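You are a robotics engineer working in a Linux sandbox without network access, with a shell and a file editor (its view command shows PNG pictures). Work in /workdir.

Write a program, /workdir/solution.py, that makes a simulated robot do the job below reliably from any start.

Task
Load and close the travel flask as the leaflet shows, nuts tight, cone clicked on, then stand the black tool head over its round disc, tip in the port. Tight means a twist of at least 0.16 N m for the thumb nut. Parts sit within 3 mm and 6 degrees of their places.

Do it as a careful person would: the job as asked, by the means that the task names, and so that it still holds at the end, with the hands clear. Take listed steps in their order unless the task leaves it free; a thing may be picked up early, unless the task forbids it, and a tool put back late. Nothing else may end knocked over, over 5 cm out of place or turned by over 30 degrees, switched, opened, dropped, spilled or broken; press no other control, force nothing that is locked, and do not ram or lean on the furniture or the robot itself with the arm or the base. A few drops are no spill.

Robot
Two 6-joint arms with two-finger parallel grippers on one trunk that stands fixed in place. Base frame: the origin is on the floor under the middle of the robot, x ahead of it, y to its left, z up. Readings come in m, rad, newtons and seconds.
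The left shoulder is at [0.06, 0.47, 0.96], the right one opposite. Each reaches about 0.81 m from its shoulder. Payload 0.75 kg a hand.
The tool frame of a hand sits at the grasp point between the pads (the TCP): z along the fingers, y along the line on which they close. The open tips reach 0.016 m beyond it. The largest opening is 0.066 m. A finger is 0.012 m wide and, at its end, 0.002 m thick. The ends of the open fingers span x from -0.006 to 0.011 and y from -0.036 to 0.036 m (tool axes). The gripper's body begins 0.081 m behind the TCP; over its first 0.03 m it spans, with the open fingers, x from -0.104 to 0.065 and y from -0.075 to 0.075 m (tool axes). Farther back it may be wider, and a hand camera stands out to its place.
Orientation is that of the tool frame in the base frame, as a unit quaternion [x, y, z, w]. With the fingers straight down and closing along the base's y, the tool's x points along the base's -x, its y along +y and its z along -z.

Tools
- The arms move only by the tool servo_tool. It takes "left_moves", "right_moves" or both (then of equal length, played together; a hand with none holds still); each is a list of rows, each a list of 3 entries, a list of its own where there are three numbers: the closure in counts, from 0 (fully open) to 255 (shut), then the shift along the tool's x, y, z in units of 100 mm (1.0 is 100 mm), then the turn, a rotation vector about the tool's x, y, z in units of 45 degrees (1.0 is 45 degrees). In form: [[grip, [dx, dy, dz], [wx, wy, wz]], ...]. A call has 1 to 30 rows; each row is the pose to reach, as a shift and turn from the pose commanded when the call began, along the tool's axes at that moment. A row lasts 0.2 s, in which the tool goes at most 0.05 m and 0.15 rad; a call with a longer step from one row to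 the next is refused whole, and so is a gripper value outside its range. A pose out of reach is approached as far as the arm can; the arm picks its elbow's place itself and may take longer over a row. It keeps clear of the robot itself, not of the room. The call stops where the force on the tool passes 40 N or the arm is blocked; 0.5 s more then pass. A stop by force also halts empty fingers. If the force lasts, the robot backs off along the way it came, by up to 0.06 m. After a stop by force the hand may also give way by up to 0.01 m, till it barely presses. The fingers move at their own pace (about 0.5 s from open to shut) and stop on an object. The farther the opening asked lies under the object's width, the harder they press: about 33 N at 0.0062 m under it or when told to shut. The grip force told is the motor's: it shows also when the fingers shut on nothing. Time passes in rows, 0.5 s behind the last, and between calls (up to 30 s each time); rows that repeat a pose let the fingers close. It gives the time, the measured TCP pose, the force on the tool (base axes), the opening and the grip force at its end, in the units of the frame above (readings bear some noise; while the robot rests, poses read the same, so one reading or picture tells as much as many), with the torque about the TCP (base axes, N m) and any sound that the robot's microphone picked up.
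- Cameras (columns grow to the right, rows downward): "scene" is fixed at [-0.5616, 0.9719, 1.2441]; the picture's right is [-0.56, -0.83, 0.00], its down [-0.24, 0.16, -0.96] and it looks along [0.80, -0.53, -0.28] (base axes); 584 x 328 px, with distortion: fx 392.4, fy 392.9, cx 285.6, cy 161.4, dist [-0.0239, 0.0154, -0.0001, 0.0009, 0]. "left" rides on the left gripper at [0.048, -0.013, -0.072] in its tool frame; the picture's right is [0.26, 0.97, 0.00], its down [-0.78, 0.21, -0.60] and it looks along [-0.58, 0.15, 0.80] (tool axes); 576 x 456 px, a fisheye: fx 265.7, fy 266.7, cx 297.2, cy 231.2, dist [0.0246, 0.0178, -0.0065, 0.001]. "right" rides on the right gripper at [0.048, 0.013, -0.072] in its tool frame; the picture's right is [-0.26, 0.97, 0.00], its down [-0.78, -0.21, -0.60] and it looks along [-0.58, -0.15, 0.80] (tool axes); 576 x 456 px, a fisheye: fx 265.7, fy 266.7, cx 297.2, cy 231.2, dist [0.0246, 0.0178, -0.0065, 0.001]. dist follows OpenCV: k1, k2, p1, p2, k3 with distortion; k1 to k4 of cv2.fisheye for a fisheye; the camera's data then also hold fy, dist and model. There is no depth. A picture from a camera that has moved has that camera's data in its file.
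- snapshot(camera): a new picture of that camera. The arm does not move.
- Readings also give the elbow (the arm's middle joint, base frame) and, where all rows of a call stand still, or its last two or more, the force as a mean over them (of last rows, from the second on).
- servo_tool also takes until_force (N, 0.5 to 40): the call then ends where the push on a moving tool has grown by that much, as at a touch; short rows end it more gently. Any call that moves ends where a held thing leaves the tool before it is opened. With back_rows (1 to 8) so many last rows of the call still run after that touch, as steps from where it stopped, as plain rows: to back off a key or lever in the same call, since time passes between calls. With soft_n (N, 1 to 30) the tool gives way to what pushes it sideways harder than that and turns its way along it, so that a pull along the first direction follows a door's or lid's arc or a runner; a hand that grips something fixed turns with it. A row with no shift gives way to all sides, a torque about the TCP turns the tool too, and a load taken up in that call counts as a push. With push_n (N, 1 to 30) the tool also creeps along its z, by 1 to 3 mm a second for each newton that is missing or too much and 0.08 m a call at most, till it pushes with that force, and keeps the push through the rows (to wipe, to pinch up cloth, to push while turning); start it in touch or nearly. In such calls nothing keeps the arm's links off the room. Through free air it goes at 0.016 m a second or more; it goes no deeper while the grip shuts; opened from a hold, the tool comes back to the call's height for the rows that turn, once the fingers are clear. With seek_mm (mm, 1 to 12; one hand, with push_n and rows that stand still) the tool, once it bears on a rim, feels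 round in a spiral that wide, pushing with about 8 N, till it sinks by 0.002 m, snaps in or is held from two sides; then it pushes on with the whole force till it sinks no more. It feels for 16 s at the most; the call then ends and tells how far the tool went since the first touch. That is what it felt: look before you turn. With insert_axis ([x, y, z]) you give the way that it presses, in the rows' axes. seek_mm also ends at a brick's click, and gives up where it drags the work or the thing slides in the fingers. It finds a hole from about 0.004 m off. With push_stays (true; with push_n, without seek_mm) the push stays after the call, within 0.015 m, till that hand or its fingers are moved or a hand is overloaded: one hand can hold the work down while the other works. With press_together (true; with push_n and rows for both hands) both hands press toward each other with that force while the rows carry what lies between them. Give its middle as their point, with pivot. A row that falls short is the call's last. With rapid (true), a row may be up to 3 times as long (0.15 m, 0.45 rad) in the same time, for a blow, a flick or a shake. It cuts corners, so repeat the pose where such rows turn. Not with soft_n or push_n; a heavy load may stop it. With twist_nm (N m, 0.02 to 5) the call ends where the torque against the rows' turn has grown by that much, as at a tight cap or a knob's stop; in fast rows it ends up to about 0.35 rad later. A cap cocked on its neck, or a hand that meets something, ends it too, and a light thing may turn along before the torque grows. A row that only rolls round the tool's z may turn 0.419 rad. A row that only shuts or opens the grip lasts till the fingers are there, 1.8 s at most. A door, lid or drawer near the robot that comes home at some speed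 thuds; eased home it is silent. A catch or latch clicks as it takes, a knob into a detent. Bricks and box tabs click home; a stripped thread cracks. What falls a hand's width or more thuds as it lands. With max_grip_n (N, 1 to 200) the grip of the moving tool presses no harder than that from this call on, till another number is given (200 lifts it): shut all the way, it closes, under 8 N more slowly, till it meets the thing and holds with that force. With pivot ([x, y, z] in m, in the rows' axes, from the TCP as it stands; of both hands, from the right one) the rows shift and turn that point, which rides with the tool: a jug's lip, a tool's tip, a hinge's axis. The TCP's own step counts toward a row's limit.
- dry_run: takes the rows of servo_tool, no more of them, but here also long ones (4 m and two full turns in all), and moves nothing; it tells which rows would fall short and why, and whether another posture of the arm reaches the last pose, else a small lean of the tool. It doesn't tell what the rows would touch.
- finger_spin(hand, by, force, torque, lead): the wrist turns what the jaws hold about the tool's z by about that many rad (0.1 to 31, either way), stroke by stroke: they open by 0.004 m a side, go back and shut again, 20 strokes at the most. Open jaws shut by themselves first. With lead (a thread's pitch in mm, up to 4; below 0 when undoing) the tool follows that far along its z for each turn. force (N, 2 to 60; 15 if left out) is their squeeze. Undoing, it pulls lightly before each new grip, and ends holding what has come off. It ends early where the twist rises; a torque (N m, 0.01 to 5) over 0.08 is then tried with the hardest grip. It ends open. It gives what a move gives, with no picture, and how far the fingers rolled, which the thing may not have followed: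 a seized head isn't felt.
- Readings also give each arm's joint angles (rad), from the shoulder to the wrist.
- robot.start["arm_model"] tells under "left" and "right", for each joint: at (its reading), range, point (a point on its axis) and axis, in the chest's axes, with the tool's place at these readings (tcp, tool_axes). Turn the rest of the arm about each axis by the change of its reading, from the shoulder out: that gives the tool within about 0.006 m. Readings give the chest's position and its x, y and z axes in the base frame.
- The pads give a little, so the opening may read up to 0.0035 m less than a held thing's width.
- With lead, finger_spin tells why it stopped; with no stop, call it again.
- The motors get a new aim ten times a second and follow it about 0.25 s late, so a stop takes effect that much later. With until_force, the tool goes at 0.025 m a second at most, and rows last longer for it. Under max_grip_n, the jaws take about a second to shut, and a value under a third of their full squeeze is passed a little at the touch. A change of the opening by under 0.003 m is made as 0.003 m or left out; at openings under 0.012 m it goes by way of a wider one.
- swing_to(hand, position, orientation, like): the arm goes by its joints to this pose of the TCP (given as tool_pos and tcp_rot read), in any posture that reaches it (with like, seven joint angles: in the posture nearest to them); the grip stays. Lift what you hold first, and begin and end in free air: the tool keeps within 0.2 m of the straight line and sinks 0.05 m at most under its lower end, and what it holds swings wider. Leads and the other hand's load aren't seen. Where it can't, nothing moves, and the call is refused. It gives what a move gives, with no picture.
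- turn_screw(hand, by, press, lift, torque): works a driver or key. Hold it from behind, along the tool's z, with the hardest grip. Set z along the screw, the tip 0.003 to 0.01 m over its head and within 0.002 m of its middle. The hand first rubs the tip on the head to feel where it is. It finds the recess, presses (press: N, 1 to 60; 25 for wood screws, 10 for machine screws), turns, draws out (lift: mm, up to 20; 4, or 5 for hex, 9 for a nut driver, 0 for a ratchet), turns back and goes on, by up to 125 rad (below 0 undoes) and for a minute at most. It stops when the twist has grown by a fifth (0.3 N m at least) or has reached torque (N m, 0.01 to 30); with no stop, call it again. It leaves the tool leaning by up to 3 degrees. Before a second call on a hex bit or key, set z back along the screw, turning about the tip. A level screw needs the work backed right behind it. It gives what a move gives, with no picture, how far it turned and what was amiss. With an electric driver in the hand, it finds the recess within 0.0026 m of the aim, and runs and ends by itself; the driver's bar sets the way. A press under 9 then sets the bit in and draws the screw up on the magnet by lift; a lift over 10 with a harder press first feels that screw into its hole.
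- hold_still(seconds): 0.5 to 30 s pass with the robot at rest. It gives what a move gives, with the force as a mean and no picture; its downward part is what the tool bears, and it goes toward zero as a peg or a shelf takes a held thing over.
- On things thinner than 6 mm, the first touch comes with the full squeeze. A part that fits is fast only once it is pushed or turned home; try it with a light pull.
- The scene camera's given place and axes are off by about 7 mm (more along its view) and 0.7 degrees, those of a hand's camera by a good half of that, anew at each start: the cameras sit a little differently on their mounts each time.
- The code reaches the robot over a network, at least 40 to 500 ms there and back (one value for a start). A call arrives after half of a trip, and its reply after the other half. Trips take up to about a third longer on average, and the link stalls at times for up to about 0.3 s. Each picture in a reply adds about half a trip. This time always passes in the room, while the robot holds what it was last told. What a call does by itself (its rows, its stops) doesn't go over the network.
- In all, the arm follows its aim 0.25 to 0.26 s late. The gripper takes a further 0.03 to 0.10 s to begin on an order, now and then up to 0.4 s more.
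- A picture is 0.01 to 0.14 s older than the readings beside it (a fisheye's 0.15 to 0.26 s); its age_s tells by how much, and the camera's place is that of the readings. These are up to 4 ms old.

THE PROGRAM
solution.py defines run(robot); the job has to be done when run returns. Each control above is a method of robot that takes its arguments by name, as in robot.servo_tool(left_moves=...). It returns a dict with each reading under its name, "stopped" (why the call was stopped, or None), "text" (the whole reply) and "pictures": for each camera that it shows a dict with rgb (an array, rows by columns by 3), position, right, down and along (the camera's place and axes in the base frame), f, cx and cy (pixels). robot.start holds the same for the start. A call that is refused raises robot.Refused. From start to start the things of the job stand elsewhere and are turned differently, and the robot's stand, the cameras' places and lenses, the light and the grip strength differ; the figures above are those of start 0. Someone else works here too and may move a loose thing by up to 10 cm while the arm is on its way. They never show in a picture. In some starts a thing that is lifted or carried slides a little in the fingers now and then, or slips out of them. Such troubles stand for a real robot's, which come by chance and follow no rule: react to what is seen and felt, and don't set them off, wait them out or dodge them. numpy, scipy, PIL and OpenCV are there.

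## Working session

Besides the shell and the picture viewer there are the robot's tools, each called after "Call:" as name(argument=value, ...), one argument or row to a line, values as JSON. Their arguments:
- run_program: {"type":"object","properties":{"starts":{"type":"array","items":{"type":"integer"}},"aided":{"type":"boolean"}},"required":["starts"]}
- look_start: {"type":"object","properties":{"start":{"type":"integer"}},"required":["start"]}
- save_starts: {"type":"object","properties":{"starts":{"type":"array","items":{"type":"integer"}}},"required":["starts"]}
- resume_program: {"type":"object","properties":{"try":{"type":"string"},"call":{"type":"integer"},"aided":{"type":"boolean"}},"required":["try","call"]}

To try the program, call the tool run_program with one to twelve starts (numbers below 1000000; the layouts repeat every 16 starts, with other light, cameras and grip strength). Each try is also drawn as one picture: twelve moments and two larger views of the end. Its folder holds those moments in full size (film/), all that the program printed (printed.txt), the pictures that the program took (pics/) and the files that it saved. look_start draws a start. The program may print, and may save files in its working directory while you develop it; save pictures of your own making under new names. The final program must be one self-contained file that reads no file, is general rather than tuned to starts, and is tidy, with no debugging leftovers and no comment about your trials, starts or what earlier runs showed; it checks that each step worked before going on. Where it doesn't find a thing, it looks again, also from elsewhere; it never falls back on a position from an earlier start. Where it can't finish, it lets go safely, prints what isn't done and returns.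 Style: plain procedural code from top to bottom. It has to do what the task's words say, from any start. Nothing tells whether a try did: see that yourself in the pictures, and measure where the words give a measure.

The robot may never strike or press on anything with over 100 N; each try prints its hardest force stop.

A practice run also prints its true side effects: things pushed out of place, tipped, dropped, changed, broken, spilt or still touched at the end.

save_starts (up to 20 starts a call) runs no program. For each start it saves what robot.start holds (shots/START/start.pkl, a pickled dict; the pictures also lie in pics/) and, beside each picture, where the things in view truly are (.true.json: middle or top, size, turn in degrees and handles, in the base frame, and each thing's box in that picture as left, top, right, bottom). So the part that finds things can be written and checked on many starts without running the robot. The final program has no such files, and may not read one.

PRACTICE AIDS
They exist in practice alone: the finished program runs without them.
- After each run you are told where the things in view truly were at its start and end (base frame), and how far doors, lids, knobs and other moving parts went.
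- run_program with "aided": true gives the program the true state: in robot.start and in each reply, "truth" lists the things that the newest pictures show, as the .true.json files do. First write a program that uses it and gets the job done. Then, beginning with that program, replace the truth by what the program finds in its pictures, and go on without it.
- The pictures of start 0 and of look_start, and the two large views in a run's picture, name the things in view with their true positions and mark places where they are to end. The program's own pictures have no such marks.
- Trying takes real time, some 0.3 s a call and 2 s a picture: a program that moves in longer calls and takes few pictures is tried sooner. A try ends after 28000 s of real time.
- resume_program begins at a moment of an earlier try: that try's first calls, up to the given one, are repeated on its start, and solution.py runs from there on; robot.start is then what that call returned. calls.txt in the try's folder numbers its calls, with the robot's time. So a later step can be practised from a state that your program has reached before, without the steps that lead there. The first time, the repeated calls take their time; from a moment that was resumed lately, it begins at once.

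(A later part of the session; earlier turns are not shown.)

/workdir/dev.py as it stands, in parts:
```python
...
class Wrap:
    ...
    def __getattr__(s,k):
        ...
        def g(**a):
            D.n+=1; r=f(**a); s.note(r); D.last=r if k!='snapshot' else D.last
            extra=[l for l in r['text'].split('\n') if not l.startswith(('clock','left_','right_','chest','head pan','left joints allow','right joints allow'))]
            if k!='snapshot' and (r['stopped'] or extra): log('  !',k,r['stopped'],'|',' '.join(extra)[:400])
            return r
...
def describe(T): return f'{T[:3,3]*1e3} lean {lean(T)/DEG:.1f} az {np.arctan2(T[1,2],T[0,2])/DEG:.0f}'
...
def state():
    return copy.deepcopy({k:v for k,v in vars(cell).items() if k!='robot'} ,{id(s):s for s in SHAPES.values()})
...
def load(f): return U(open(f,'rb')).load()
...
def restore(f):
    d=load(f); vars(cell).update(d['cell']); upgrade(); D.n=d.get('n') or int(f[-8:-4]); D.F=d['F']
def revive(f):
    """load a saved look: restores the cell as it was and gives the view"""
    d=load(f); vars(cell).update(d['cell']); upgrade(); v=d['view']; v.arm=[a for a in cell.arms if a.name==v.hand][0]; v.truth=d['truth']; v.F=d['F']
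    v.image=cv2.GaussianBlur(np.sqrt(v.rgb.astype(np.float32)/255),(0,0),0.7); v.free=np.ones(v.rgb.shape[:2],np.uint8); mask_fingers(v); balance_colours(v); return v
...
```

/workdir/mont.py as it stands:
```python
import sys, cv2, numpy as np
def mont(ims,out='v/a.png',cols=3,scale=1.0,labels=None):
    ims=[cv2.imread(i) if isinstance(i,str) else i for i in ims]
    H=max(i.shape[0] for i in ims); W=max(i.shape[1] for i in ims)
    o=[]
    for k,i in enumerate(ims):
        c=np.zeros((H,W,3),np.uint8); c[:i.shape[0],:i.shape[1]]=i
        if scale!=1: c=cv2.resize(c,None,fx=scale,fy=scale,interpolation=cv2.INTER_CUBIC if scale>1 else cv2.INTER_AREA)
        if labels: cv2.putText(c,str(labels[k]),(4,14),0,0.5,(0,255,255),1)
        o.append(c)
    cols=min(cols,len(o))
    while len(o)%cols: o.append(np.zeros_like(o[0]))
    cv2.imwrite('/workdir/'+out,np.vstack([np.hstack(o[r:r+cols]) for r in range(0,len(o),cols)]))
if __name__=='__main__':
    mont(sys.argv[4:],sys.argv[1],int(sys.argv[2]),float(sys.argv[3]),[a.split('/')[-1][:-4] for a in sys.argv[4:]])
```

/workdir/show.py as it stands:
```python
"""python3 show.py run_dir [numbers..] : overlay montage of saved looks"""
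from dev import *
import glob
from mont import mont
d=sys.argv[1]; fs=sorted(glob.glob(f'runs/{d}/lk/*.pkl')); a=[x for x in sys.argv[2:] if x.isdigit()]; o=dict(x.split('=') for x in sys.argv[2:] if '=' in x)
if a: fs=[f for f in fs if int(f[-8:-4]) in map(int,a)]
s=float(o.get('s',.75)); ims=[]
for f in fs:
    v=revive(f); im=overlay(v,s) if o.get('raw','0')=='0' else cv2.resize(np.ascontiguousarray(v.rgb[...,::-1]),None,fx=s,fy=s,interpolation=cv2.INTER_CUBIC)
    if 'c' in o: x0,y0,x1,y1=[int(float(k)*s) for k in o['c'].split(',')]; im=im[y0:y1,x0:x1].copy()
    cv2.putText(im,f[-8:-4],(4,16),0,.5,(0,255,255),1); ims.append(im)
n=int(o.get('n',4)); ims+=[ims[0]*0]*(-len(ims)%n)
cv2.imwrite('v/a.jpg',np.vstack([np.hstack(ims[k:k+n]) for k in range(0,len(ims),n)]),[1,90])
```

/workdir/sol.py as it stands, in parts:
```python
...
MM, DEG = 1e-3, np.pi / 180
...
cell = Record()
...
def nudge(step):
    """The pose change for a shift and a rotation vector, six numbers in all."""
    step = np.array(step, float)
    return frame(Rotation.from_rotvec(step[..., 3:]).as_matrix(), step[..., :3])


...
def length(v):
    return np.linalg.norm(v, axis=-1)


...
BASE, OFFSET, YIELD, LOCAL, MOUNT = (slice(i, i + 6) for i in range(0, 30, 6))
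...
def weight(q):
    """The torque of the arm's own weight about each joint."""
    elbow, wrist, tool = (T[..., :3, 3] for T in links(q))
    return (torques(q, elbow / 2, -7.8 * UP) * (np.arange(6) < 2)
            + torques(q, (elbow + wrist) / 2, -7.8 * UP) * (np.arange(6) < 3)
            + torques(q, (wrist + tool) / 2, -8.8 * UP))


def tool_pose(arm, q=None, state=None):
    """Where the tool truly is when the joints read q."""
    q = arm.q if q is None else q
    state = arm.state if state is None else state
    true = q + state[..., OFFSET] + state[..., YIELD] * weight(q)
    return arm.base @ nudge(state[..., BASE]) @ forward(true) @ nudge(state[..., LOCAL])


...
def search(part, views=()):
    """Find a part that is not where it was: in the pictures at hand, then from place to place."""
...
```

```bash
cd /workdir && ./R 026_start36 95 180 170 | grep -v "^[0-9]* force" | head -50; echo; W=170 ./S 026_start42 | cut -c1-170 | sed -n 3,22p
```

```text
95 ! servo_tool None | stops so far: 2, the hardest at 40 N
95 sunk teal puck [-0.1 -0.4 0.8 -0.2 -0.1 0.2]
96 ! servo_tool None | stops so far: 2, the hardest at 40 N
97 ! servo_tool None | stops so far: 2, the hardest at 40 N
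98 ! hold_still None | stops so far: 2, the hardest at 40 N
99 refit teal puck [-18.1 -32.2 35.4] lean 0.5 az -53 sup 0.57 col 0.36 n 121 chg [1.2 -0. -1.5 0.1 0.6 -0.2] | t-e [0. 1.3 0.6] tilt 0
99 == checkpoint 99 load the teal puck
99 plan purple puck 1 last False cost 2.81 to [-79.6 -80.1 0.] 0 lean 16
100 ! servo_tool None | stops so far: 2, the hardest at 40 N
101 ! servo_tool None | stops so far: 2, the hardest at 40 N
102 ! servo_tool None | stops so far: 2, the hardest at 40 N
103 ! servo_tool None | stops so far: 2, the hardest at 40 N
104 ! hold_still None | stops so far: 2, the hardest at 40 N
105 refit purple puck [71.3 -351.3 -0.4] lean 0.0 az -162 sup 0.61 col 0.72 n 84 chg [0.4 -0.7 -1.5 0.2 1.1 0.] | t-e [-0.3 0.3 0.4] tilt 0
106 ! servo_tool None | stops so far: 2, the hardest at 40 N
107 ! hold_still None | stops so far: 2, the hardest at 40 N
108 refit purple puck [71.4 -352.2 -0.1] lean 0.0 az 162 sup 0.69 col 0.70 n 76 chg [0.1 -0.9 0.4 -0. 0. 0.] | t-e [-0.4 1.2 0.] tilt 0
109 ! servo_tool None | stops so far: 2, the hardest at 40 N
110 ! servo_tool None | stops so far: 2, the hardest at 40 N
111 ! servo_tool None | stops so far: 2, the hardest at 40 N
111 grip purple puck [-0.5 -0.1 0.2 0.1 -0.2 0.]
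112 ! servo_tool None | stops so far: 2, the hardest at 40 N
113 ! servo_tool None | stops so far: 2, the hardest at 40 N
114 ! hold_still None | stops so far: 2, the hardest at 40 N
115 in hand purple puck [72.3 -352.3 29.3] lean 0.7 az -92 sup 0.48 col 0.69 n 51 chg [0.1 -0.2 -0.3 0.2 -0.7 -0.] | t-e [-0.3 1.5 -6.3] tilt 0
115 SLID purple puck [72.2 -352.5 24.4] lean 0.6 az -93 sup 0.83 col 0.72 n 50 chg [-0.1 0.1 -5.1 0.2 -0.6 -0.]
116 ! servo_tool None | stops so far: 2, the hardest at 40 N
117 ! servo_tool None | stops so far: 2, the hardest at 40 N
118 ! hold_still None | stops so far: 2, the hardest at 40 N
119 in hand purple puck [-80.7 -79.9 65.4] lean 0.3 az -29 sup 0.38 col 0.27 n 38 chg [3.5 0.6 0.1 0. -2.6 -0.] | t-e [-0.4 -0. 13.5] tilt 38
119 SLID purple puck [-73.1 -71.9 77.5] lean 12.4 az -130 sup 0.46 col 0.70 n 55 chg [-8.1 0.2 11.6 -0.6 9.8 -0.]
120 ! servo_tool stopped in row 9 (right hand): the force on the tool passed its limit at 40 N (the readings are from after the stop); the commanded pose is now the measu
121 ! servo_tool None | stops so far: 3, the hardest at 40 N
122 ! servo_tool stopped in row 9 (right hand): the force on the tool passed its limit at 40 N (the readings are from after the stop); the commanded pose is now the measu
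122 sunk purple puck [-9.9 -3.9 78.8 -1.3 6.9 -0.1]
123 ! servo_tool None | stops so far: 4, the hardest at 40 N
124 ! servo_tool None | heard: thud stops so far: 4, the hardest at 40 N
124 plan purple puck 0 last True cost 0.01 to [-17.9 31.1 36.] 0 lean 7
125 ! swing_to None | stops so far: 4, the hardest at 40 N
126 ! servo_tool None | stops so far: 4, the hardest at 40 N
127 ! servo_tool None | stops so far: 4, the hardest at 40 N
128 ! servo_tool None | stops so far: 4, the hardest at 40 N
129 ! servo_tool None | stops so far: 4, the hardest at 40 N
130 ! servo_tool None | stops so far: 4, the hardest at 40 N
131 ! hold_still None | stops so far: 4, the hardest at 40 N
132 refit purple puck [-72.8 -70.9 79.9] lean 9.0 az -153 sup 0.15 col 0.00 n 107 chg [-1.5 2.2 1. 4. 1.6 -0.] | t-e [-25.1 50.5 -887.7] tilt 0
132 search purple puck 
133 ! servo_tool None | stops so far: 4, the hardest at 40 N
134 ! servo_tool None | stops so far: 4, the hardest at 40 N
135 ! hold_still None | stops so far: 4, the hardest at 40 N

37 == find the parts
37 plan teal puck 1 False cost 3.42 to [-79.6 -95.1 0. ] 0 lean 8
56 plan teal puck 0 True cost 0.99 to [-17.9 -31.3 36. ] 0 lean 24
93 == load the teal puck
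93 plan purple puck 1 False cost 6.75 to [-79.6 -95.1 0. ] 0 lean 34
112 SLID purple puck [-70.9 -83.4 84. ] lean 5.5 az -159 sup 0.49 col 0.74 n 99 chg [-0.2 -1.3 9. -2. 3.6 -0. ]
113 ! servo_tool stopped in row 12 (right hand): the force on the tool passed its limit at 40 N (the readings are from after the stop); the commanded pose is now the meas
114 ! servo_tool None | stops so far: 1, the hardest at 40 N
115 ! servo_tool stopped in row 18 (right hand): the force on the tool passed its limit at 40 N (the readings are from after the stop); the commanded pose is now the meas
116 ! servo_tool None | stops so far: 2, the hardest at 40 N
117 ! servo_tool None | stops so far: 2, the hardest at 40 N
117 plan purple puck 0 True cost 1.00 to [-18. 31.3 36. ] 0 lean 16
118 ! swing_to None | stops so far: 2, the hardest at 40 N
119 ! servo_tool None | stops so far: 2, the hardest at 40 N
120 ! servo_tool None | stops so far: 2, the hardest at 40 N
121 ! servo_tool None | stops so far: 2, the hardest at 40 N
122 ! servo_tool None | stops so far: 2, the hardest at 40 N
123 ! servo_tool None | stops so far: 2, the hardest at 40 N
124 ! hold_still None | stops so far: 2, the hardest at 40 N
125 search purple puck [-49.8 -89.9 -2.6] lean 1.2 az -143 sup 0.81 col 0.46 n 70
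```

```bash
cd /workdir && sed -i "s/'head pan',/'head pan','stops so far',/" dev.py && sed -i 's/ | sed -e/ | grep -v "None | stops so far" | sed -e/' R && sed -i "s/grep -v 'torque grew'/grep -v -e 'torque grew' -e 'None | stops so'/" S && grep -n "checkpoint" runs/026_start35/log.txt | tail -3; ./R 026_start35 400 530 215 | grep -v "torque grew" | tail -42
```

```text
126:[262 469s] == checkpoint 262 lay the lid on
170:[395 769s] == checkpoint 395 tighten the first nut
218:    step(*a); cell.done=i+1; checkpoint(name)
403 refit second nut [-3.5 -284.9 0.2] lean 0.0 az 121 sup 0.68 col 0.90 n 65 chg [-0.3 0.3 0.1 0. 0. -0.] | t-e [0.5 -0.1 -0.8] tilt 0
406 grip second nut [0.7 2. 1.4 -0.3 0.1 0.1]
410 in hand second nut [-5.8 -282.6 27.1] lean 4.2 az 10 sup 0.69 col 0.79 n 39 chg [-0.6 -0.2 -0.1 0. 3.5 0.] | t-e [0.2 0.5 1.2] tilt 1
413 in hand second nut [-67.4 -181.4 28.8] lean 0.4 az -33 sup 0.71 col 0.93 n 39 chg [0. 0.1 0.1 0.1 -0.2 0.] | t-e [0.4 -0.6 0.6] tilt 3
413 refit cone [-101.1 -128.6 -0.1] lean 0.0 az 69 sup 0.23 col -0.29 n 85 chg [0.7 7.4 -9.9 3.9 2. 0.2] | t-e [-0.9 -17.4 -0.8] tilt 0
413 search other cone [-102.8 -144.9 0.2] lean 0.9 az -20 sup 0.87 col 0.65 n 94
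415 sunk second nut [-1.5 4.3 -0.9 0.6 0.2 -0.6]
415 force second nut [1.8 4.4 8.1]
417 plan second nut 0 last True cost 0.22 to [0.4 -80.9 106.] 0 lean 1
424 refit second nut [-68.4 -182.5 -0.1] lean 0.0 az -77 sup 0.65 col 0.84 n 62 chg [-0.6 -0.1 0.9 -0.6 -0.2 -0.] | t-e [0.4 -0.5 -0.6] tilt 0
427 refit second nut [-68.3 -182.1 0.2] lean 0.0 az 68 sup 0.65 col 0.86 n 62 chg [0.3 0.2 0.3 -0. 0. 0.] | t-e [0.3 -0.9 -0.9] tilt 0
430 grip second nut [-0.5 1. 0.4 0.1 -0.1 -0.2]
434 in hand second nut [-68.1 -181. 30.4] lean 1.5 az 129 sup 0.74 col 0.74 n 39 chg [-0.1 0.2 -0.1 -0.1 -1.4 0.] | t-e [0.2 -1.2 -0.1] tilt 0
437 in hand second nut [-0.4 -80.3 129.] lean 3.9 az -50 sup 0.61 col 0.60 n 38 chg [-0.5 -0.2 0.3 0.2 3.3 -0.] | t-e [0.1 -0.3 -0.7] tilt 2
440 in hand second nut [-1. -81.5 114.7] lean 0.3 az -20 sup 0.64 col 0.80 n 38 chg [-0.1 -0. 0.1 -0.1 0.2 -0.] | t-e [0. 0.5 -0.4] tilt 1
440 hover second nut [-1.4 -0.6]
443 in hand second nut [-0.1 -80.3 114.] lean 2.6 az 137 sup 0.58 col 0.83 n 38 chg [0.4 -0. -0.2 0.2 -2.8 0.] | t-e [0.3 0.1 -0.7] tilt 1
443 hover second nut [-0.4 0.6]
444 sunk second nut [1. -0.9 -1. -0.1 -0.3 -0.]
444 force second nut [-8.1 8.3 -0.4]
448 refit second nut [0.2 -81.9 106.1] lean 0.9 az 169 sup 0.77 col 0.68 n 63 chg [-0.4 -0. 1.2 0.6 -0.4 0.] | t-e [0.9 -0.1 -1.8] tilt 0
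448 stroke second nut left 325 lean 0
455 refit second nut [-0.1 -81.1 104.7] lean 0.0 az -2 sup 0.67 col 0.47 n 63 chg [-0.1 0.8 4. 0. 0. 0.] | t-e [1.1 -0.9 -0.3] tilt 0
460 twisted second nut False tz [-0.05, -0.03, 0.1] F [-2.9 1.1 0.1] w 0.0227 at [-4.3 -80.6 120.3] nut [-3. -82. 112.] 51.0 flask [-2. 1.] -91.0
464 refit second nut [-3.3 -81.2 104.1] lean 0.0 az 31 sup 0.64 col 0.43 n 62 chg [-3.3 -0.1 3.4 -0. 0. 0.] | t-e [0.3 -0.8 0.3] tilt 0
468 twisted second nut False tz [-0.02, 0.07, 0.14] F [-0.7 1.7 -0.8] w 0.0224 at [-3.4 -81.7 121.8] nut [-3. -82. 111.] 88.0 flask [-2. 1.] -91.0
472 refit second nut [-3.5 -81.3 103.4] lean 0.0 az -1 sup 0.62 col 0.42 n 63 chg [-0.1 -0.1 2.7 0. 0. 0.] | t-e [0.5 -0.7 -0.] tilt 0
476 twisted second nut False tz [-0.13, -0.1, 0.09] F [0.2 -1.9 5.2] w 0.0224 at [-3.7 -81.6 118.9] nut [-3. -82. 110.] 124.0 flask [-2. 1.] -91.0
480 refit second nut [-3.4 -80.9 102.8] lean 0.0 az 12 sup 0.69 col 0.49 n 63 chg [0.1 0.4 2.1 -0. 0. 0.] | t-e [0.4 -1.1 -0.4] tilt 0
484 twisted second nut False tz [0.05, 0.14, 0.1] F [3.6 -5.1 0.] w 0.0227 at [-4.5 -81.1 119.1] nut [-3. -82. 109.] 161.0 flask [-2. 1.] -91.0
488 refit second nut [-3.8 -81. 102.] lean 0.0 az -24 sup 0.59 col 0.42 n 62 chg [-0.5 -0.1 1.3 0. 0. 0.] | t-e [0.8 -1. -0.7] tilt 0
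494 twisted second nut False tz [-0.21, 0.0, 0.08] F [-7.8 8.5 0.1] w 0.0227 at [-4.4 -81.2 119.6] nut [-3. -82. 109.] -163.0 flask [-2. 1.] -91.0
498 refit second nut [-3.7 -81.1 101.5] lean 0.0 az -3 sup 0.65 col 0.47 n 63 chg [0.1 -0.1 0.8 0. 0. 0.] | t-e [0.7 -0.9 -0.1] tilt 0
503 twisted second nut False tz [-0.07, -0.17, 0.11] F [2.4 -3.8 -0.8] w 0.0227 at [-5.4 -80.5 119.1] nut [-5. -81. 108.] -128.0 flask [-2. 2.] -91.0
507 refit second nut [-4.9 -80.7 100.7] lean 0.0 az 25 sup 0.66 col 0.45 n 62 chg [-1.2 0.3 -0. -0. 0. 0.] | t-e [-0.1 -0.3 -0.3] tilt 0
513 twisted second nut False tz [-0.09, -0.27, -0.02] F [3.2 -5.6 -0.3] w 0.0154 at [-7.9 -87.1 122.8] nut [-18. -81. 108.] -33.0 flask [-9. 1.] -96.0
517 refit second nut [-8.2 -88.1 99.] lean 0.0 az -91 sup 0.33 col 0.08 n 58 chg [-3.3 -7.4 -1.7 0. -0. 0.] | t-e [-9.8 7.1 0.4] tilt 0
521 ! servo_tool stopped in row 4 (left hand): the held thing left the tool; the commanded pose is now the measured one | stopped in row 4 (left hand): the held thing left the tool; the commanded pose is now the mea
521 twisted second nut True tz [0.03, -0.01, -0.06] F [1.5 -1.3 0.] w 0.0 at [-18.6 -97.3 123.1] nut [-20. -81. 107.] -34.0 flask [-10. 1.] -97.0
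525 refit second nut [-7.7 -82.6 100.3] lean 0.0 az 21 sup 0.35 col -0.01 n 44 chg [-2.8 -1.9 -0.4 -0. 0. -0.] | t-e [-12.3 1.6 -0.9] tilt 0
528 Traceback (most recent call last):
528 END calls 528 clock 1059.9 cpu 74 real 2228 MB 230
```

```bash
cd /workdir && cat > N <<'EOF'
#!/usr/bin/env python3
import sys,re,glob
for d in sorted(sum([glob.glob(f'runs/{a}*') for a in sys.argv[1:]],[])):
    rows=[]
    def out():
        if not rows: return
        h=rows[0]; r=rows[1:]; o=[]; py=None
        for x in r:
            m=re.search(r'nut (True|False) tz \[(.*?)\] F \[(.*?)\] w (\S+) .* nut \[(.*?)\] (\S+) flask \[(.*?)\] (\S+)',x)
            if not m: continue
            y=float(m[6])-float(m[8]); dy='' if py is None else f'{(py-y+20)%360-20:.0f}'; py=y
            o.append(f"{m[1][0]}{dy}/{m[2].split()[-1]}/{','.join(k.rstrip('.') for k in m[7].split())},{float(m[8])+90:.0f}")
        print(d[-7:],' '.join(h.split()[-4:]),'n',len(o),'|',o[0].split('/')[-1],'..',' '.join(o[-6:]))
    for l in open(d+'/log.txt'):
        if ' stroke ' in l[:30]: out(); rows=[l]
        elif 'twisted' in l[:30]: rows.append(l)
    out()
EOF
chmod +x N; ./N 026
```

```text
start32 left 325 lean 0 n 8 | -1,1,1 .. F324/0.08/-1,1,1 F325/0.11/-2,2,2 F325/0.06/-2,2,2 F324/0.08/-2,2,2 T235/-0.23/-2,2,2 T1/-0.04/-2,2,2
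start32 left 320 lean 0 n 9 | -2,2,2 .. F298/0.13/-4,2,1 F320/0.08/-4,2,1 F319/0.12/-4,2,1 F319/0.09/-4,2,1 T309/-0.21/-4,2,1 T0/-0.29/-4,2,1
start33 left 325 lean 0 n 8 | 0,0,0 .. F323/0.14/0,0,0 F324/0.11/0,0,0 F322/0.11/0,0,0 F324/0.12/0,0,0 T244/-0.2/0,0,0 T0/-0.21/0,0,0
start33 left 125 lean 16 n 23 | 0,0,0 .. T44/-0.22/0,-1,0 F10/0.16/0,-1,0 T4/-0.2/0,-1,0 F2/0.23/0,-1,0 T0/-0.25/0,-1,0 T1/-0.04/-1,-1,0
start35 left 325 lean 0 n 8 | 1,0,0 .. F325/0.11/0,1,0 F324/0.11/0,1,0 F323/0.09/0,1,0 F325/0.17/0,1,1 T238/-0.22/0,1,0 T2/-0.14/0,1,0
start35 left 325 lean 0 n 8 | -2,1,-1 .. F324/0.09/-2,1,-1 F323/0.1/-2,1,-1 F324/0.08/-2,1,-1 F325/0.11/-2,2,-1 F260/-0.02/-9,1,-6 T0/-0.06/-10,1,-7
start39 left 320 lean 0 n 10 | 0,0,0 .. F321/0.11/0,0,0 F319/0.1/0,0,0 F318/0.1/0,0,0 F277/0.23/0,0,0 T0/-0.25/0,0,0 T0/-0.01/0,0,0
start39 right 100 lean 24 n 29 | 0,0,0 .. T1/-0.22/-2,-3,-3 F1/0.17/-2,-3,-3 T0/-0.2/-2,-3,-3 F3/0.17/-2,-3,-3 T0/-0.26/-2,-4,-3 T1/-0.08/-2,-4,-4
start40 left 320 lean 0 n 10 | 0,0,0 .. F319/0.08/0,0,0 F320/0.15/0,0,0 F320/0.14/0,0,0 F276/0.05/-1,2,1 T1/-0.3/-1,2,1 T0/-0.17/-1,2,1
start40 left 320 lean 0 n 9 | -1,2,1 .. F319/0.12/-8,-4,1 F319/0.13/-8,-4,1 F318/0.13/-8,-3,0 F311/0.24/-9,-3,0 T1/-0.22/-9,-3,0 T0/-0.07/-9,-3,0
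start45 left 320 lean 0 n 8 | 0,0,0 .. F321/0.1/-1,1,1 F317/0.04/-1,1,1 F318/0.07/-1,1,1 F319/0.04/-1,1,1 T278/-0.17/-1,1,1 T0/-0.16/-1,1,1
start45 left 325 lean 0 n 9 | -1,1,1 .. F323/0.07/-1,1,1 F325/0.09/-1,1,1 F323/0.1/-1,1,1 F324/0.09/-1,1,1 T240/-0.1/-1,0,1 T1/-0.01/-1,0,1
start46 left 325 lean 0 n 8 | 0,0,0 .. F325/0.09/0,0,0 F325/0.14/0,0,0 F324/0.14/0,0,0 F324/0.13/0,0,0 T244/-0.29/0,0,0 T0/0.03/0,0,0
start46 left 325 lean 0 n 9 | 0,0,0 .. F322/0.11/-2,0,-1 F325/0.14/-2,0,-1 F324/0.13/-2,0,-1 F275/0.17/-3,0,-2 T0/-0.33/-3,0,-2 T0/-0.14/-3,0,-2
start47 left 320 lean 0 n 8 | 2,-1,0 .. F320/0.08/2,-1,0 F321/0.13/1,0,1 F320/0.09/1,0,1 F319/0.08/1,0,1 T279/-0.18/0,1,2 T0/-0.2/0,1,2
start47 left 325 lean 0 n 10 | 0,1,1 .. F290/0.1/-5,1,-2 F324/0.09/-4,0,-2 T297/-0.37/-6,1,-3 F4/0.09/-6,1,-4 T0/-0.26/-6,1,-4 T0/-0.29/-6,1,-4
```

```bash
cd /workdir && grep "checkpoint" runs/026_start40/log.txt | tail -2;  ./R 026_start40 585 640 260 | tail -22; echo; W=200 ./S 026_start47 | tail -32
```

```text
[599 1262s] == checkpoint 599 click the cone on
    step(*a); cell.done=i+1; checkpoint(name)
585 sunk cone [1. 0. 2. -0.1 -0.1 0.]
585 force cone [8.3 -6.8 0.7]
589 refit cone [-8.1 -3.4 103.5] lean 0.9 az 166 sup 0.75 col 0.96 n 90 chg [0.1 0. -1.5 0.3 -0.7 -0.] | t-e [0.4 0.3 -0.4] tilt 0
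596 ! servo_tool None | heard: snap
596 pressed [3.6 -2.5 22.1] [-6.1 -5.1 145.3]
599 == checkpoint 599 click the cone on
599 plan tool head 1 last False cost 14.09 to [59.9 -264.9 10.] 83 lean 53
605 refit tool head [186.6 -275.3 3.2] lean 83.5 az 89 sup 0.56 col 0.61 n 212 chg [0.6 -1.9 0.5 -0.4 -0.6 0.] | t-e [1.3 -0.6 3.4] tilt 83
608 refit tool head [188.5 -275. 2.4] lean 83.3 az 89 sup 0.50 col 0.44 n 205 chg [2. 0.5 0.3 0.1 -0.6 0.] | t-e [0.4 -0.9 3.8] tilt 83
611 grip tool head [1.1 -0.8 -0.9 -0.2 0.2 0.1]
615 in hand tool head [191.5 -274.5 42.] lean 89.7 az 81 sup 0.28 col 0.23 n 225 chg [-10.9 -8.5 2.7 -4.4 8.8 -0.] | t-e [-8.4 1.1 -7.4] tilt 97
619 in hand tool head [76.4 -251. 70.7] lean 73.5 az 142 sup 0.26 col 0.07 n 243 chg [15. -7.4 3.4 -5. -9.1 0.] | t-e [3. -19.2 0.1] tilt 151
621 Traceback (most recent call last):
621 END calls 621 clock 1307.6 cpu 75 real 2616 MB 223

696 == lay the disc in
696 plan cone 0 True cost 0.60 to [-7.6 1.6 103. ] 0 lean 1
730 ! servo_tool None | heard: snap
733 == click the cone on
733 plan tool head 0 True cost 6.21 to [-7.9 1.3 84.8] 0 lean 50
747 ! servo_tool stopped in row 6 (left hand): the force on the tool passed its limit at 40 N (the readings are from after the stop); the commanded pose is now the measured one | stops so far: 1, the 
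750 ! servo_tool stopped in row 9 (left hand): the force on the tool passed its limit at 40 N (the readings are from after the stop); the commanded pose is now the measured one | stops so far: 2, the 
756 SLID tool head [-1.8 6.1 117. ] lean 4.5 az -132 sup 0.67 col 0.58 n 107 chg [6. -5.2 -5.5 -2.3 -4.1 -0.2]
770 ! servo_tool None | the left tool went since the first touch: [-0.0018, -0.0095, -0.0014] stops so far: 2, the hardest at 40 N
770 sought tool head [-5.7 -2.9 17.1 -0.2 -1.4 -2.1]
782 ! servo_tool None | the left tool went since the first touch: [0.0, 0.0012, -0.0003] stops so far: 2, the hardest at 40 N
782 sought tool head [9.1 1.3 16. -0.9 0.8 -1.7]
785 SLID tool head [-5.2 5.8 115.2] lean 1.7 az -16 sup 0.60 col 0.55 n 110 chg [0.7 0. 0.6 -0.1 0.3 0. ]
794 ! servo_tool None | the left tool went since the first touch: [0.0019, 0.0007, -0.0001] stops so far: 2, the hardest at 40 N
794 sought tool head [4.4 -2.2 16.1 -0.3 0.9 -2.5]
798 search tool head [233.6 364.9 -2.8] lean 79.6 az -131 sup 0.47 col 0.25 n 140
803 search tool head [274.8 242.6 1.6] lean 84.3 az -130 sup 0.39 col 0.22 n 300
806 search tool head [-121.9 86.8 12.2] lean 81.8 az -80 sup 0.29 col 0.46 n 139
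810 search tool head [-127.9 79.3 9.2] lean 81.5 az -77 sup 0.31 col 0.55 n 173
813 search tool head [307.6 209.6 8. ] lean 86.8 az -146 sup 0.49 col 0.45 n 180
813 plan tool head 0 True cost 2.91 to [-7.9 1.3 84.8] 0 lean 34
816 ! servo_tool None | heard: thud stops so far: 2, the hardest at 40 N
818 search tool head [294.5 315.5 0.8] lean 80.0 az -119 sup 0.36 col 0.32 n 109
822 search tool head [294.5 315.5 0.8] lean 80.0 az -119 sup 0.36 col 0.32 n 109
826 search tool head [249.4 345. 3.3] lean 77.9 az -97 sup 0.33 col 0.46 n 127
830 search tool head [294.5 315.5 0.8] lean 80.0 az -119 sup 0.36 col 0.32 n 109
837 search tool head [294.5 315.5 0.8] lean 80.0 az -119 sup 0.36 col 0.32 n 109
840 search tool head [239.5 -604.6 18.6] lean 88.3 az 95 sup 0.40 col 0.15 n 504
845 search tool head [276.1 343. 6. ] lean 84.1 az -108 sup 0.56 col 0.68 n 246
 step(*a); cell.done=i+1; checkpoint(name)
 raise Trouble(f"no hand can bring the {part.name} to its place")
sol.Trouble: no hand can bring the tool head to its place
```

```bash
cd /workdir && ./R 026_start47 733 800 200 | cut -c1-170 | head -24; export OMP_NUM_THREADS=1; python3 show.py 026_start40 608 615 619 s=.62 n=3; cp v/a.jpg v/b.jpg; ls runs/026_start47/lk | tr '\n' ' ' | tail -c 260; python3 show.py 026_start47 741 744 749 753 756 798 s=.62 n=3; python3 -c "
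import cv2,numpy as np
cv2.imwrite('v/a.jpg',np.vstack([cv2.imread('v/b.jpg'),cv2.imread('v/a.jpg')]))"
```

```text
733 == checkpoint 733 click the cone on
733 plan tool head 0 last True cost 6.21 to [-7.9 1.3 84.8] 0 lean 50
738 refit tool head [188. -275.9 -0.3] lean 81.8 az 89 sup 0.56 col 0.88 n 231 chg [-1.1 -0.8 -0.8 0.5 -0.2 0.] | t-e [0.9 0.4 4.1] tilt 83
741 refit tool head [187.6 -277. 0.4] lean 82.1 az 89 sup 0.48 col 0.84 n 187 chg [-0.5 -0.8 -1. -0.2 0.2 -0.] | t-e [1.2 1.4 3.8] tilt 83
742 grip tool head [1. -0.8 -0.8 0.1 0.1 -0.1]
746 in hand tool head [186.4 -273.9 8.6] lean 81.9 az 88 sup 0.61 col 0.80 n 128 chg [1.4 0.6 1.4 -0.1 1. 0.] | t-e [0.1 -0.7 4.5] tilt 82
747 ! servo_tool stopped in row 6 (left hand): the force on the tool passed its limit at 40 N (the readings are from after the stop); the commanded pose is now the measur
749 in hand tool head [173.8 -269.8 -5.7] lean 78.6 az 85 sup 0.53 col 0.72 n 126 chg [-3.9 4.1 -1.8 2.2 1.6 0.] | t-e [-0.3 1.4 6.4] tilt 85
750 ! servo_tool stopped in row 9 (left hand): the force on the tool passed its limit at 40 N (the readings are from after the stop); the commanded pose is now the measur
752 in hand tool head [138.3 -247.6 -6.6] lean 76.4 az 82 sup 0.54 col 0.81 n 130 chg [-16. -2.3 2.4 -1.4 9.1 -0.2] | t-e [-0.4 -1.4 5.8] tilt 79
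752 hover tool head [146.2 -248.9]
756 in hand tool head [-4.2 -1.1 122.2] lean 2.6 az 117 sup 0.43 col 0.45 n 138 chg [-1.4 -6.3 -0.3 -3.3 1.7 -0.4] | t-e [1.1 -8.6 -6.6] tilt 4
756 SLID tool head [-1.8 6.1 117.] lean 4.5 az -132 sup 0.67 col 0.58 n 107 chg [6. -5.2 -5.5 -2.3 -4.1 -0.2]
756 hover tool head [6.1 4.8]
759 in hand tool head [-8.3 2.5 125.7] lean 0.8 az -53 sup 0.60 col 0.56 n 107 chg [1. 0.2 0. 0.1 -0.5 0.] | t-e [2.6 -6.5 -1.2] tilt 1
759 hover tool head [-0.4 1.2]
761 sunk tool head [5.6 -3.7 17.9 -1.9 -1.8 0.]
761 force tool head [0.6 -3.7 21.1]
764 in hand tool head [-9.1 7.9 124.7] lean 3.0 az -64 sup 0.62 col 0.60 n 113 chg [3.2 3.6 0.7 1.7 -1.5 -0.] | t-e [1.9 -6.5 -2.] tilt 3
764 hover tool head [-1.2 6.6]
767 in hand tool head [-7.8 1. 124.4] lean 0.8 az -26 sup 0.64 col 0.58 n 113 chg [0.3 0.1 -0. 0. -0.1 0.] | t-e [1.6 -6.4 -1.9] tilt 1
767 hover tool head [0.1 -0.3]
769 sunk tool head [3.8 -3.7 18.4 -1.9 -1.5 -0.4]
769 force tool head [-1.7 -1.2 20.4]
723.pkl 0727.pkl 0738.pkl 0741.pkl 0746.pkl 0749.pkl 0752.pkl 0756.pkl 0759.pkl 0764.pkl 0767.pkl 0773.pkl 0776.pkl 0779.pkl 0785.pkl 0788.pkl 0791.pkl 0798.pkl 0803.pkl 0806.pkl 0810.pkl 0813.pkl 0818.pkl 0822.pkl 0826.pkl 0830.pkl 0837.pkl 0840.pkl 0845.pkl 
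```

View /workdir/v/a.jpg

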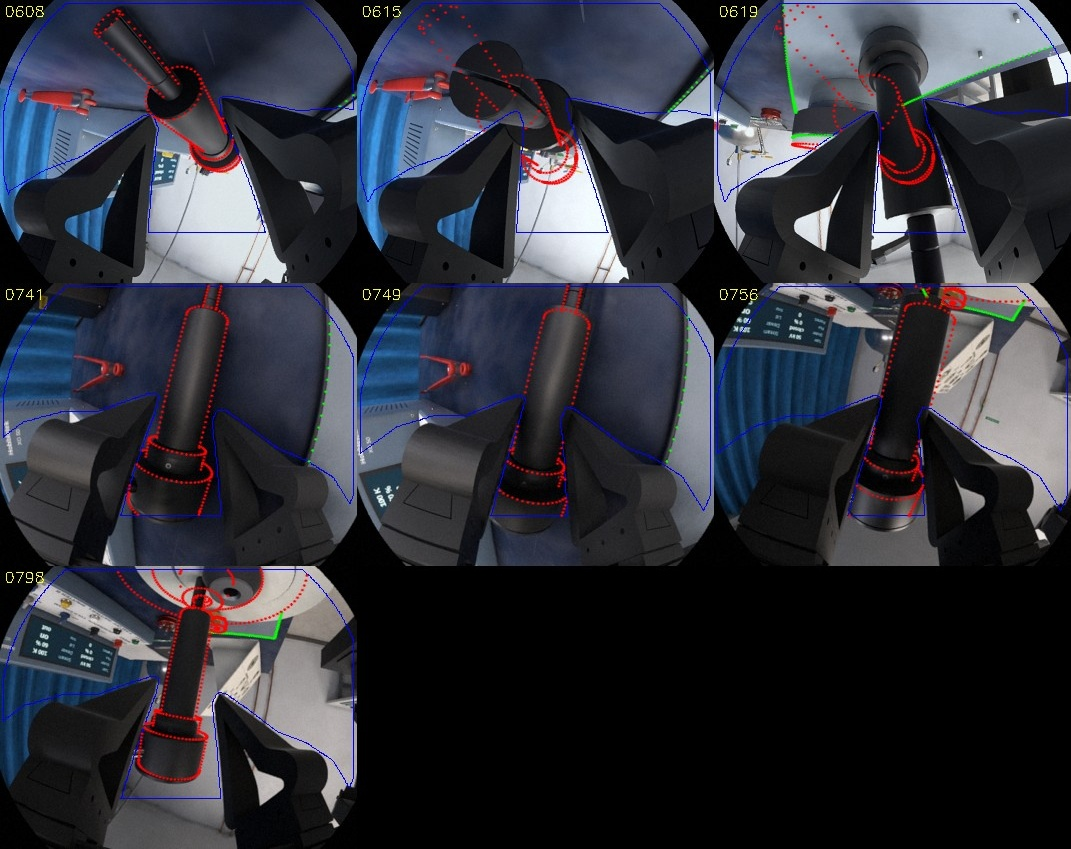

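```bash
cd /workdir && export OMP_NUM_THREADS=1 && cat > mv.py <<'EOF'
from dev import *
import glob
def moves(d):
    f=open(f'runs/{d}/moves.pkl','rb'); M=[]
    try:
        while 1: M.append(pickle.load(f))
    except EOFError: return M
if __name__=='__main__':
    d,a,b=sys.argv[1],int(sys.argv[2]),int(sys.argv[3]); fs=sorted(glob.glob(f'runs/{d}/lk/*.pkl'))
    for m in moves(d):
        if a<=m['n']<=b:
            revive([f for f in fs if int(f[-8:-4])<=m['n']][-1]); arm=[x for x in cell.arms if x.name==m['arm']][0]
            P=m['path']; P=P if len(P)<5 else P[[0,len(P)//2,-1]]
            print(m['n'],m['arm'],m['known'],'F',m['force'])
            for q in list(P)+[m['q']]: print('    ',np.round(q,2).tolist(),tool_pose(arm,q)[:3,3]*1e3)
EOF
python3 mv.py 026_start47 742 748; ./R 026_start46 585 600; python3 - <<'EOF'
from dev import *
import glob
for r in ('026_start46','026_start40','026_start47'):
    restore(sorted(glob.glob(f'runs/{r}/ck/*.pkl'),key=lambda f:int(f.split('/')[-1][:-4]))[-1]); print(r,describe(cell.parts[5].pose),[ (a.base@nudge(a.state[BASE]))[:3,3]*1e3 for a in cell.arms],[a.state[OFFSET]/DEG for a in cell.arms])
EOF
```

```text
742 left True F [-12.4   9.6   3.3]
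     [-0.67, 1.06, 0.81, 0.23, 0.41, -2.18] [ 176.  -155.    28.7]
     [-0.67, 1.11, 0.73, 0.21, 0.44, -2.16] [ 181.7 -158.7   23.5]
     [-0.67, 1.15, 0.67, 0.2, 0.46, -2.15] [ 185.4 -161.1   19.9]
     [-0.67, 1.14, 0.67, 0.2, 0.46, -2.15] [ 185.1 -161.7   21.3]
744 left True F [ 17.9 -15.6 -12.5]
     [-0.67, 1.15, 0.67, 0.2, 0.46, -2.14] [ 185.5 -162.    20.8]
     [-0.67, 1.12, 0.66, 0.18, 0.49, -2.13] [ 185.5 -162.    38.8]
     [-0.67, 1.1, 0.66, 0.17, 0.51, -2.12] [ 185.5 -162.    50.8]
     [-0.67, 1.13, 0.65, 0.17, 0.52, -2.12] [ 183.3 -160.6   30.8]
747 left False F [ 3.2 -2.1 -1.6]
     [-0.67, 1.13, 0.65, 0.17, 0.52, -2.12] [ 183.4 -160.6   31.2]
     [-0.67, 1.06, 0.65, 0.17, 0.52, -2.12] [ 188.6 -164.9   83.1]
     [-0.96, 0.62, 0.71, 1.05, 2.04, -1.74] [-23.2  10.5 333.6]
     [-0.96, 0.76, 0.71, 1.05, 2.04, -1.74] [-11.5  -6.9 270. ]
     [-0.68, 1.13, 0.65, 0.19, 0.57, -2.11] [ 177.3 -156.3   23.3]
587 refit tool head [186.6 -272.7 1.5] lean 82.6 az 89 sup 0.47 col 0.45 n 192 chg [-0.1 -0.4 0.5 0.1 0.2 0.] | t-e [1.5 -3. 3.6] tilt 83
590 grip tool head [-4.2 -2.3 0.6 0.3 -0.4 0.]
591 Traceback (most recent call last):
591 END calls 591 clock 1303.0 cpu 71 real 2474 MB 222
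026_start46 [ 185.5 -275.5    0.1] lean 82.6 az 88 [array([-405.7,  289.1,  153.5]), array([-413.1, -651.7,  155.6])] [array([-0.1, -0.3,  0.6,  1. , -0.8,  2.6]), array([-0.2,  0.1,  0.2,  2.7, -2.4,  2.9])]
026_start40 [ 185.7 -275.5    1.3] lean 83.2 az 88 [array([-402. ,  291.7,  152.6]), array([-399.9, -651.8,  154.1])] [array([ 0.2,  0.5, -0.4, -2.3,  1.2, -1.1]), array([-0.1, -0.2,  0.5,  1.1,  1. ,  0.9])]
026_start47 [ 189.  -275.1   -1.1] lean 82.3 az 89 [array([-402.2,  287.6,  152.3]), array([-405.8, -651. ,  154.6])] [array([-0.1, -1. ,  0.5,  2. ,  0.4,  1.7]), array([-0.1,  0. ,  0.3,  1.4,  0.1, -0.7])]
```

```bash
cd /workdir && export OMP_NUM_THREADS=1 && sed -n 742,750p runs/026_start47/calls.txt | cut -c1-200; grep "^\[747 " runs/026_start47/log.txt | cut -c1-700; python3 mv.py 026_start40 610 614 | head -24; cat > t13.py <<'EOF'
from mv import *
# residual of every move with the tool head or near full stretch
for d in sorted(glob.glob('runs/026*')):
    for m in moves(d[5:]):
        q=m['q']; e=(q-m['path'][-1])*1e3
        if m['known'] and (m['part']=='tool head' and abs(e[:3]).max()>6 or length(m['force'])>24): print(d[-2:],m['n'],m['arm'][0],m['part'],np.round(q[1:3],2).tolist(),np.round((m['path'][-1]-m['path'][0])[1:3],2).tolist(),e,m['force'])
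EOF
python3 t13.py | cut -c1-170 | head -50
```

```text
742 1462.0 s servo_tool
743 1463.6 s servo_tool
744 1466.0 s servo_tool
745 1467.1 s hold_still
746 1467.1 s snapshot
747 1469.1 s servo_tool
748 1470.1 s hold_still
749 1470.2 s snapshot
750 1472.8 s servo_tool
[747 1469s]   ! servo_tool stopped in row 6 (left hand): the force on the tool passed its limit at 40 N (the readings are from after the stop); the commanded pose is now the measured one | stops so far: 1, the hardest at 40 N stopped in row 6 (left hand): the force on the tool passed its limit at 40 N (the readings are from after the stop); the commanded pose is now the measured one
610 right True F [-0.5 -0.5  2. ]
     [0.56, 1.13, 0.74, 0.71, 0.47, -1.48] [ 185.8 -212.7   18.5]
     [0.57, 1.13, 0.74, 0.71, 0.47, -1.48] [ 184.3 -210.6   18.6]
     [0.56, 1.13, 0.74, 0.71, 0.47, -1.48] [ 185.9 -212.3   18.6]
611 right True F [ 3.7  2.  -2.9]
     [0.56, 1.13, 0.74, 0.71, 0.47, -1.48] [ 185.9 -212.3   18.6]
     [0.57, 1.13, 0.74, 0.71, 0.47, -1.48] [ 184.3 -210.6   18.6]
     [0.56, 1.13, 0.74, 0.7, 0.49, -1.47] [ 184.8 -212.2   18.8]
613 right True F [ 9.1  5.  -8.5]
     [0.56, 1.13, 0.74, 0.69, 0.49, -1.46] [ 183.7 -211.1   19.2]
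     [0.56, 1.1, 0.74, 0.66, 0.51, -1.42] [ 183.7 -211.1   37.2]
     [0.56, 1.08, 0.73, 0.64, 0.53, -1.4] [ 183.7 -211.1   49.2]
     [0.57, 1.09, 0.72, 0.63, 0.54, -1.39] [ 183.1 -210.5   43.9]
32 512 l tool head [1.09, 0.58] [-0.03, -0.04] [ 0.3 11.7  4.   0.8  2.3 -2.3] [ 1.8 -2.3 -9.1]
32 519 l tool head [0.68, 1.03] [0.0, 0.05] [ 1.1  9.2  3.3 -7.1 -2.4 -0.8] [ 1.2 -0.4 -0.9]
33 636 r tool head [1.05, 0.67] [-0.04, -0.03] [-0.8 16.8  1.4  4.4  3.1 -4.1] [ 0.8  0.6 -9.1]
33 641 r tool head [0.8, 0.86] [-0.27, 0.2] [-4.4 15.8  4.5  7.1  0.2  0.1] [ 4.4 13.6 -5.4]
36 52 r teal puck [0.77, 0.88] [0.55, -0.94] [  2.2 -59.5 -19.6  -8.7  -3.5  -2.8] [ -6.  -10.7  21.7]
36 117 r purple puck [0.76, 0.9] [-0.09, 0.15] [  2.2 -49.4 -13.9  -1.8  15.9  -4.1] [-11.4 -18.9  20.7]
39 707 r tool head [1.05, 0.71] [-0.04, -0.02] [ 0.5 11.1 -2.5 -6.8  5.7  4.2] [ 4.4  2.1 -9. ]
39 710 r tool head [0.82, 1.05] [-0.23, 0.34] [ 0.6  9.1  8.  -3.1  2.8 -1.9] [-8.2 -5.3 -3. ]
39 713 r tool head [0.86, 1.06] [0.03, 0.01] [-0.1  9.8  1.7 -4.3  3.8  3.4] [-3.5 -2.8 -2. ]
39 725 r tool head [0.65, 1.27] [-0.04, -0.03] [-0.5  7.5  4.   2.8 -1.4 -2.1] [ 0.2  1.2 -8.9]
39 733 r tool head [0.85, 0.82] [0.0, 0.07] [ 0.5 10.   4.1  3.4 -1.   6.7] [ 1.3  2.3 -1.1]
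40 187 r orange puck [0.84, 0.8] [0.21, -0.34] [  6.2 -35.2 -43.5  -7.4   8.9  -6.8] [ -8.7 -15.4  17.3]
40 613 r tool head [1.09, 0.72] [-0.05, -0.0] [  0.9  14.1 -15.9 -11.5  11.4   2.9] [ 9.1  5.  -8.5]
40 617 r tool head [0.93, 0.8] [-0.11, 0.1] [-20.  -57.1 -13.6  53.4  -2.5  -9.8] [-1.2 -4.3 23.3]
40 620 r tool head [0.95, 0.8] [0.09, 0.04] [-43.3 -68.7 -35.2  54.8  11.2  -0.3] [-0.4 -8.5 32.6]
42 110 r purple puck [0.67, 1.25] [-0.13, 0.35] [ -4.1 -57.2 -15.5  42.4   4.5 -11.1] [-10.1  -9.7  24.5]
42 144 r purple puck [0.59, 1.3] [0.08, -0.13] [  3.2 -58.  -15.  -15.6  -5.5  -1.3] [ -8.9 -11.3  21.7]
42 265 r purple puck [0.85, 0.72] [0.01, -0.03] [ 11.7 -43.2 -22.1   2.7  24.5  -4.1] [-16.  -18.8  19.4]
45 544 r tool head [0.84, 1.05] [-0.23, 0.29] [ 3.  -0.2 16.5 -0.  -1.3 -2.3] [-2.7 -2.2 -1.9]
45 548 r tool head [0.87, 1.06] [0.01, 0.0] [ -0.9 -10.3   2.8   2.7  10.5  -4.6] [-1.8 -3.5  6. ]
45 566 l tool head [0.81, 0.98] [-0.03, -0.04] [-0.   7.4  6.8  0.3 -5.8  1.9] [ 1.8 -1.8 -8.6]
45 570 l tool head [0.66, 1.0] [-0.15, 0.02] [-1.6  6.4  2.   2.7  0.8 -7.2] [-1.9  0.8 -2.7]
45 573 l tool head [0.68, 1.05] [0.01, 0.04] [-0.4 12.1 -4.  -1.4  1.8 -4.9] [ 4.4 -1.2  2.6]
47 744 l tool head [1.13, 0.65] [-0.05, -0.01] [ -0.2  32.  -11.2  -4.6   8.6   2.6] [ 17.9 -15.6 -12.5]
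```

```bash
cd /workdir && export OMP_NUM_THREADS=1 && cat > f5.py <<'EOF'
from mv import *
np.set_printoptions(precision=2)
for d in sorted(glob.glob('runs/026*')):
  for arm in ('left','right'):
    R=[]
    for m in moves(d[5:]):
        if m['arm']!=arm or not m['known'] or m['part'] in('tool head','lid') or m['pace']==CREEP: continue
        P=m['path']; dq=np.diff(P,axis=0); s=np.zeros(6)
        for x in dq: s=np.where(abs(x)>.012,np.sign(x),np.where(abs(x)>1e-3,0,s))
        R.append((m['q']-m['aim'],weight(m['q']),s,m['q']-P[-1]))
    e,w,s,r=(np.array(c) for c in zip(*R)); o=''
    for j in (1,2):
        k=(s[:,j]!=0)&(abs(r[:,j])<.025); A=np.c_[w[k,j],-s[k,j],-s[k,j]*abs(w[k,j])]
        if k.sum()<8: continue
        x=np.linalg.lstsq(A[:,[0]]*[1]+0,e[k,j]-A[:,1:]@[2.45e-3,1.37e-3],rcond=None)[0]
        A2=np.c_[w[k,j],-s[k,j]*(2.45+1.37*abs(w[k,j]))]; y=np.linalg.lstsq(A2,e[k,j]*1e3,rcond=None)[0]
        o+=f' j{j} n{k.sum()} sag {y[0]:.2f} fr x{y[1]:.2f} rms {np.std(e[k,j]*1e3-A2@y):.1f} (was {np.sqrt((r[k,j]**2).mean())*1e3:.1f})'
    print(d[-2:],arm[0],o)
EOF
python3 f5.py; python3 mv.py 026_start47 735 742 | grep -v "^ " 
```

```text
32 l  j1 n39 sag 2.75 fr x1.09 rms 2.7 (was 2.8) j2 n56 sag 3.16 fr x1.00 rms 5.8 (was 6.1)
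32 r  j1 n20 sag 2.86 fr x0.98 rms 2.4 (was 2.9) j2 n21 sag 1.92 fr x1.02 rms 4.6 (was 5.3)
33 l  j1 n54 sag 2.87 fr x1.12 rms 3.8 (was 4.0) j2 n62 sag 2.28 fr x1.10 rms 6.9 (was 7.0)
33 r  j1 n42 sag 2.88 fr x0.93 rms 3.3 (was 3.9) j2 n41 sag 3.17 fr x0.75 rms 6.7 (was 7.3)
34 l  j1 n10 sag 2.64 fr x0.98 rms 3.0 (was 3.2) j2 n9 sag 2.25 fr x0.75 rms 6.3 (was 6.8)
34 r  j1 n15 sag 2.72 fr x0.86 rms 2.8 (was 3.5) j2 n13 sag 2.47 fr x0.43 rms 3.5 (was 5.9)
35 l  j1 n26 sag 2.82 fr x1.14 rms 5.0 (was 5.2) j2 n42 sag 2.50 fr x1.07 rms 7.3 (was 7.3)
35 r  j1 n25 sag 2.61 fr x0.76 rms 5.2 (was 5.9) j2 n26 sag 3.20 fr x0.67 rms 8.5 (was 9.1)
36 l  j1 n19 sag 2.81 fr x0.98 rms 8.4 (was 8.6) j2 n18 sag 1.93 fr x0.43 rms 7.7 (was 8.9)
36 r  j1 n16 sag 2.97 fr x0.91 rms 3.2 (was 4.3) j2 n21 sag 1.35 fr x0.56 rms 5.9 (was 8.2)
39 l  j1 n21 sag 2.34 fr x0.88 rms 2.7 (was 3.5) j2 n28 sag 3.09 fr x0.91 rms 4.1 (was 4.4)
39 r  j1 n83 sag 2.66 fr x1.08 rms 3.5 (was 3.6) j2 n88 sag 3.32 fr x1.21 rms 6.9 (was 7.9)
40 l  j1 n36 sag 2.54 fr x1.03 rms 3.8 (was 4.0) j2 n55 sag 3.11 fr x1.20 rms 6.7 (was 7.1)
40 r  j1 n26 sag 2.64 fr x0.94 rms 3.4 (was 3.5) j2 n27 sag 2.59 fr x0.92 rms 6.7 (was 6.6)
42 l  j1 n18 sag 2.98 fr x0.84 rms 6.6 (was 7.9) j2 n21 sag 2.33 fr x0.56 rms 10.4 (was 11.1)
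42 r  j1 n31 sag 2.59 fr x0.92 rms 2.7 (was 2.8) j2 n38 sag 2.55 fr x1.02 rms 6.2 (was 6.3)
44 l 
44 r  j1 n48 sag 2.40 fr x0.98 rms 2.3 (was 2.8) j2 n13 sag 2.95 fr x0.95 rms 3.9 (was 4.0)
45 l  j1 n34 sag 2.73 fr x1.02 rms 4.3 (was 4.4) j2 n57 sag 2.82 fr x1.03 rms 6.8 (was 6.8)
45 r  j1 n24 sag 2.49 fr x0.95 rms 2.7 (was 2.9) j2 n26 sag 2.51 fr x1.19 rms 4.1 (was 4.3)
46 l  j1 n36 sag 2.63 fr x0.86 rms 4.3 (was 4.7) j2 n63 sag 2.62 fr x0.94 rms 7.3 (was 7.3)
46 r  j1 n25 sag 3.42 fr x0.92 rms 4.6 (was 7.8) j2 n29 sag -0.35 fr x0.76 rms 9.3 (was 14.6)
47 l  j1 n72 sag 2.74 fr x1.00 rms 3.2 (was 3.3) j2 n93 sag 2.41 fr x0.81 rms 5.7 (was 5.9)
47 r  j1 n27 sag 2.77 fr x0.87 rms 2.5 (was 3.2) j2 n26 sag 2.11 fr x0.64 rms 4.3 (was 5.5)
736 left True F [-3.5  2.9  2.5]
739 left True F [-11.1   8.3   2. ]
742 left True F [-12.4   9.6   3.3]
```

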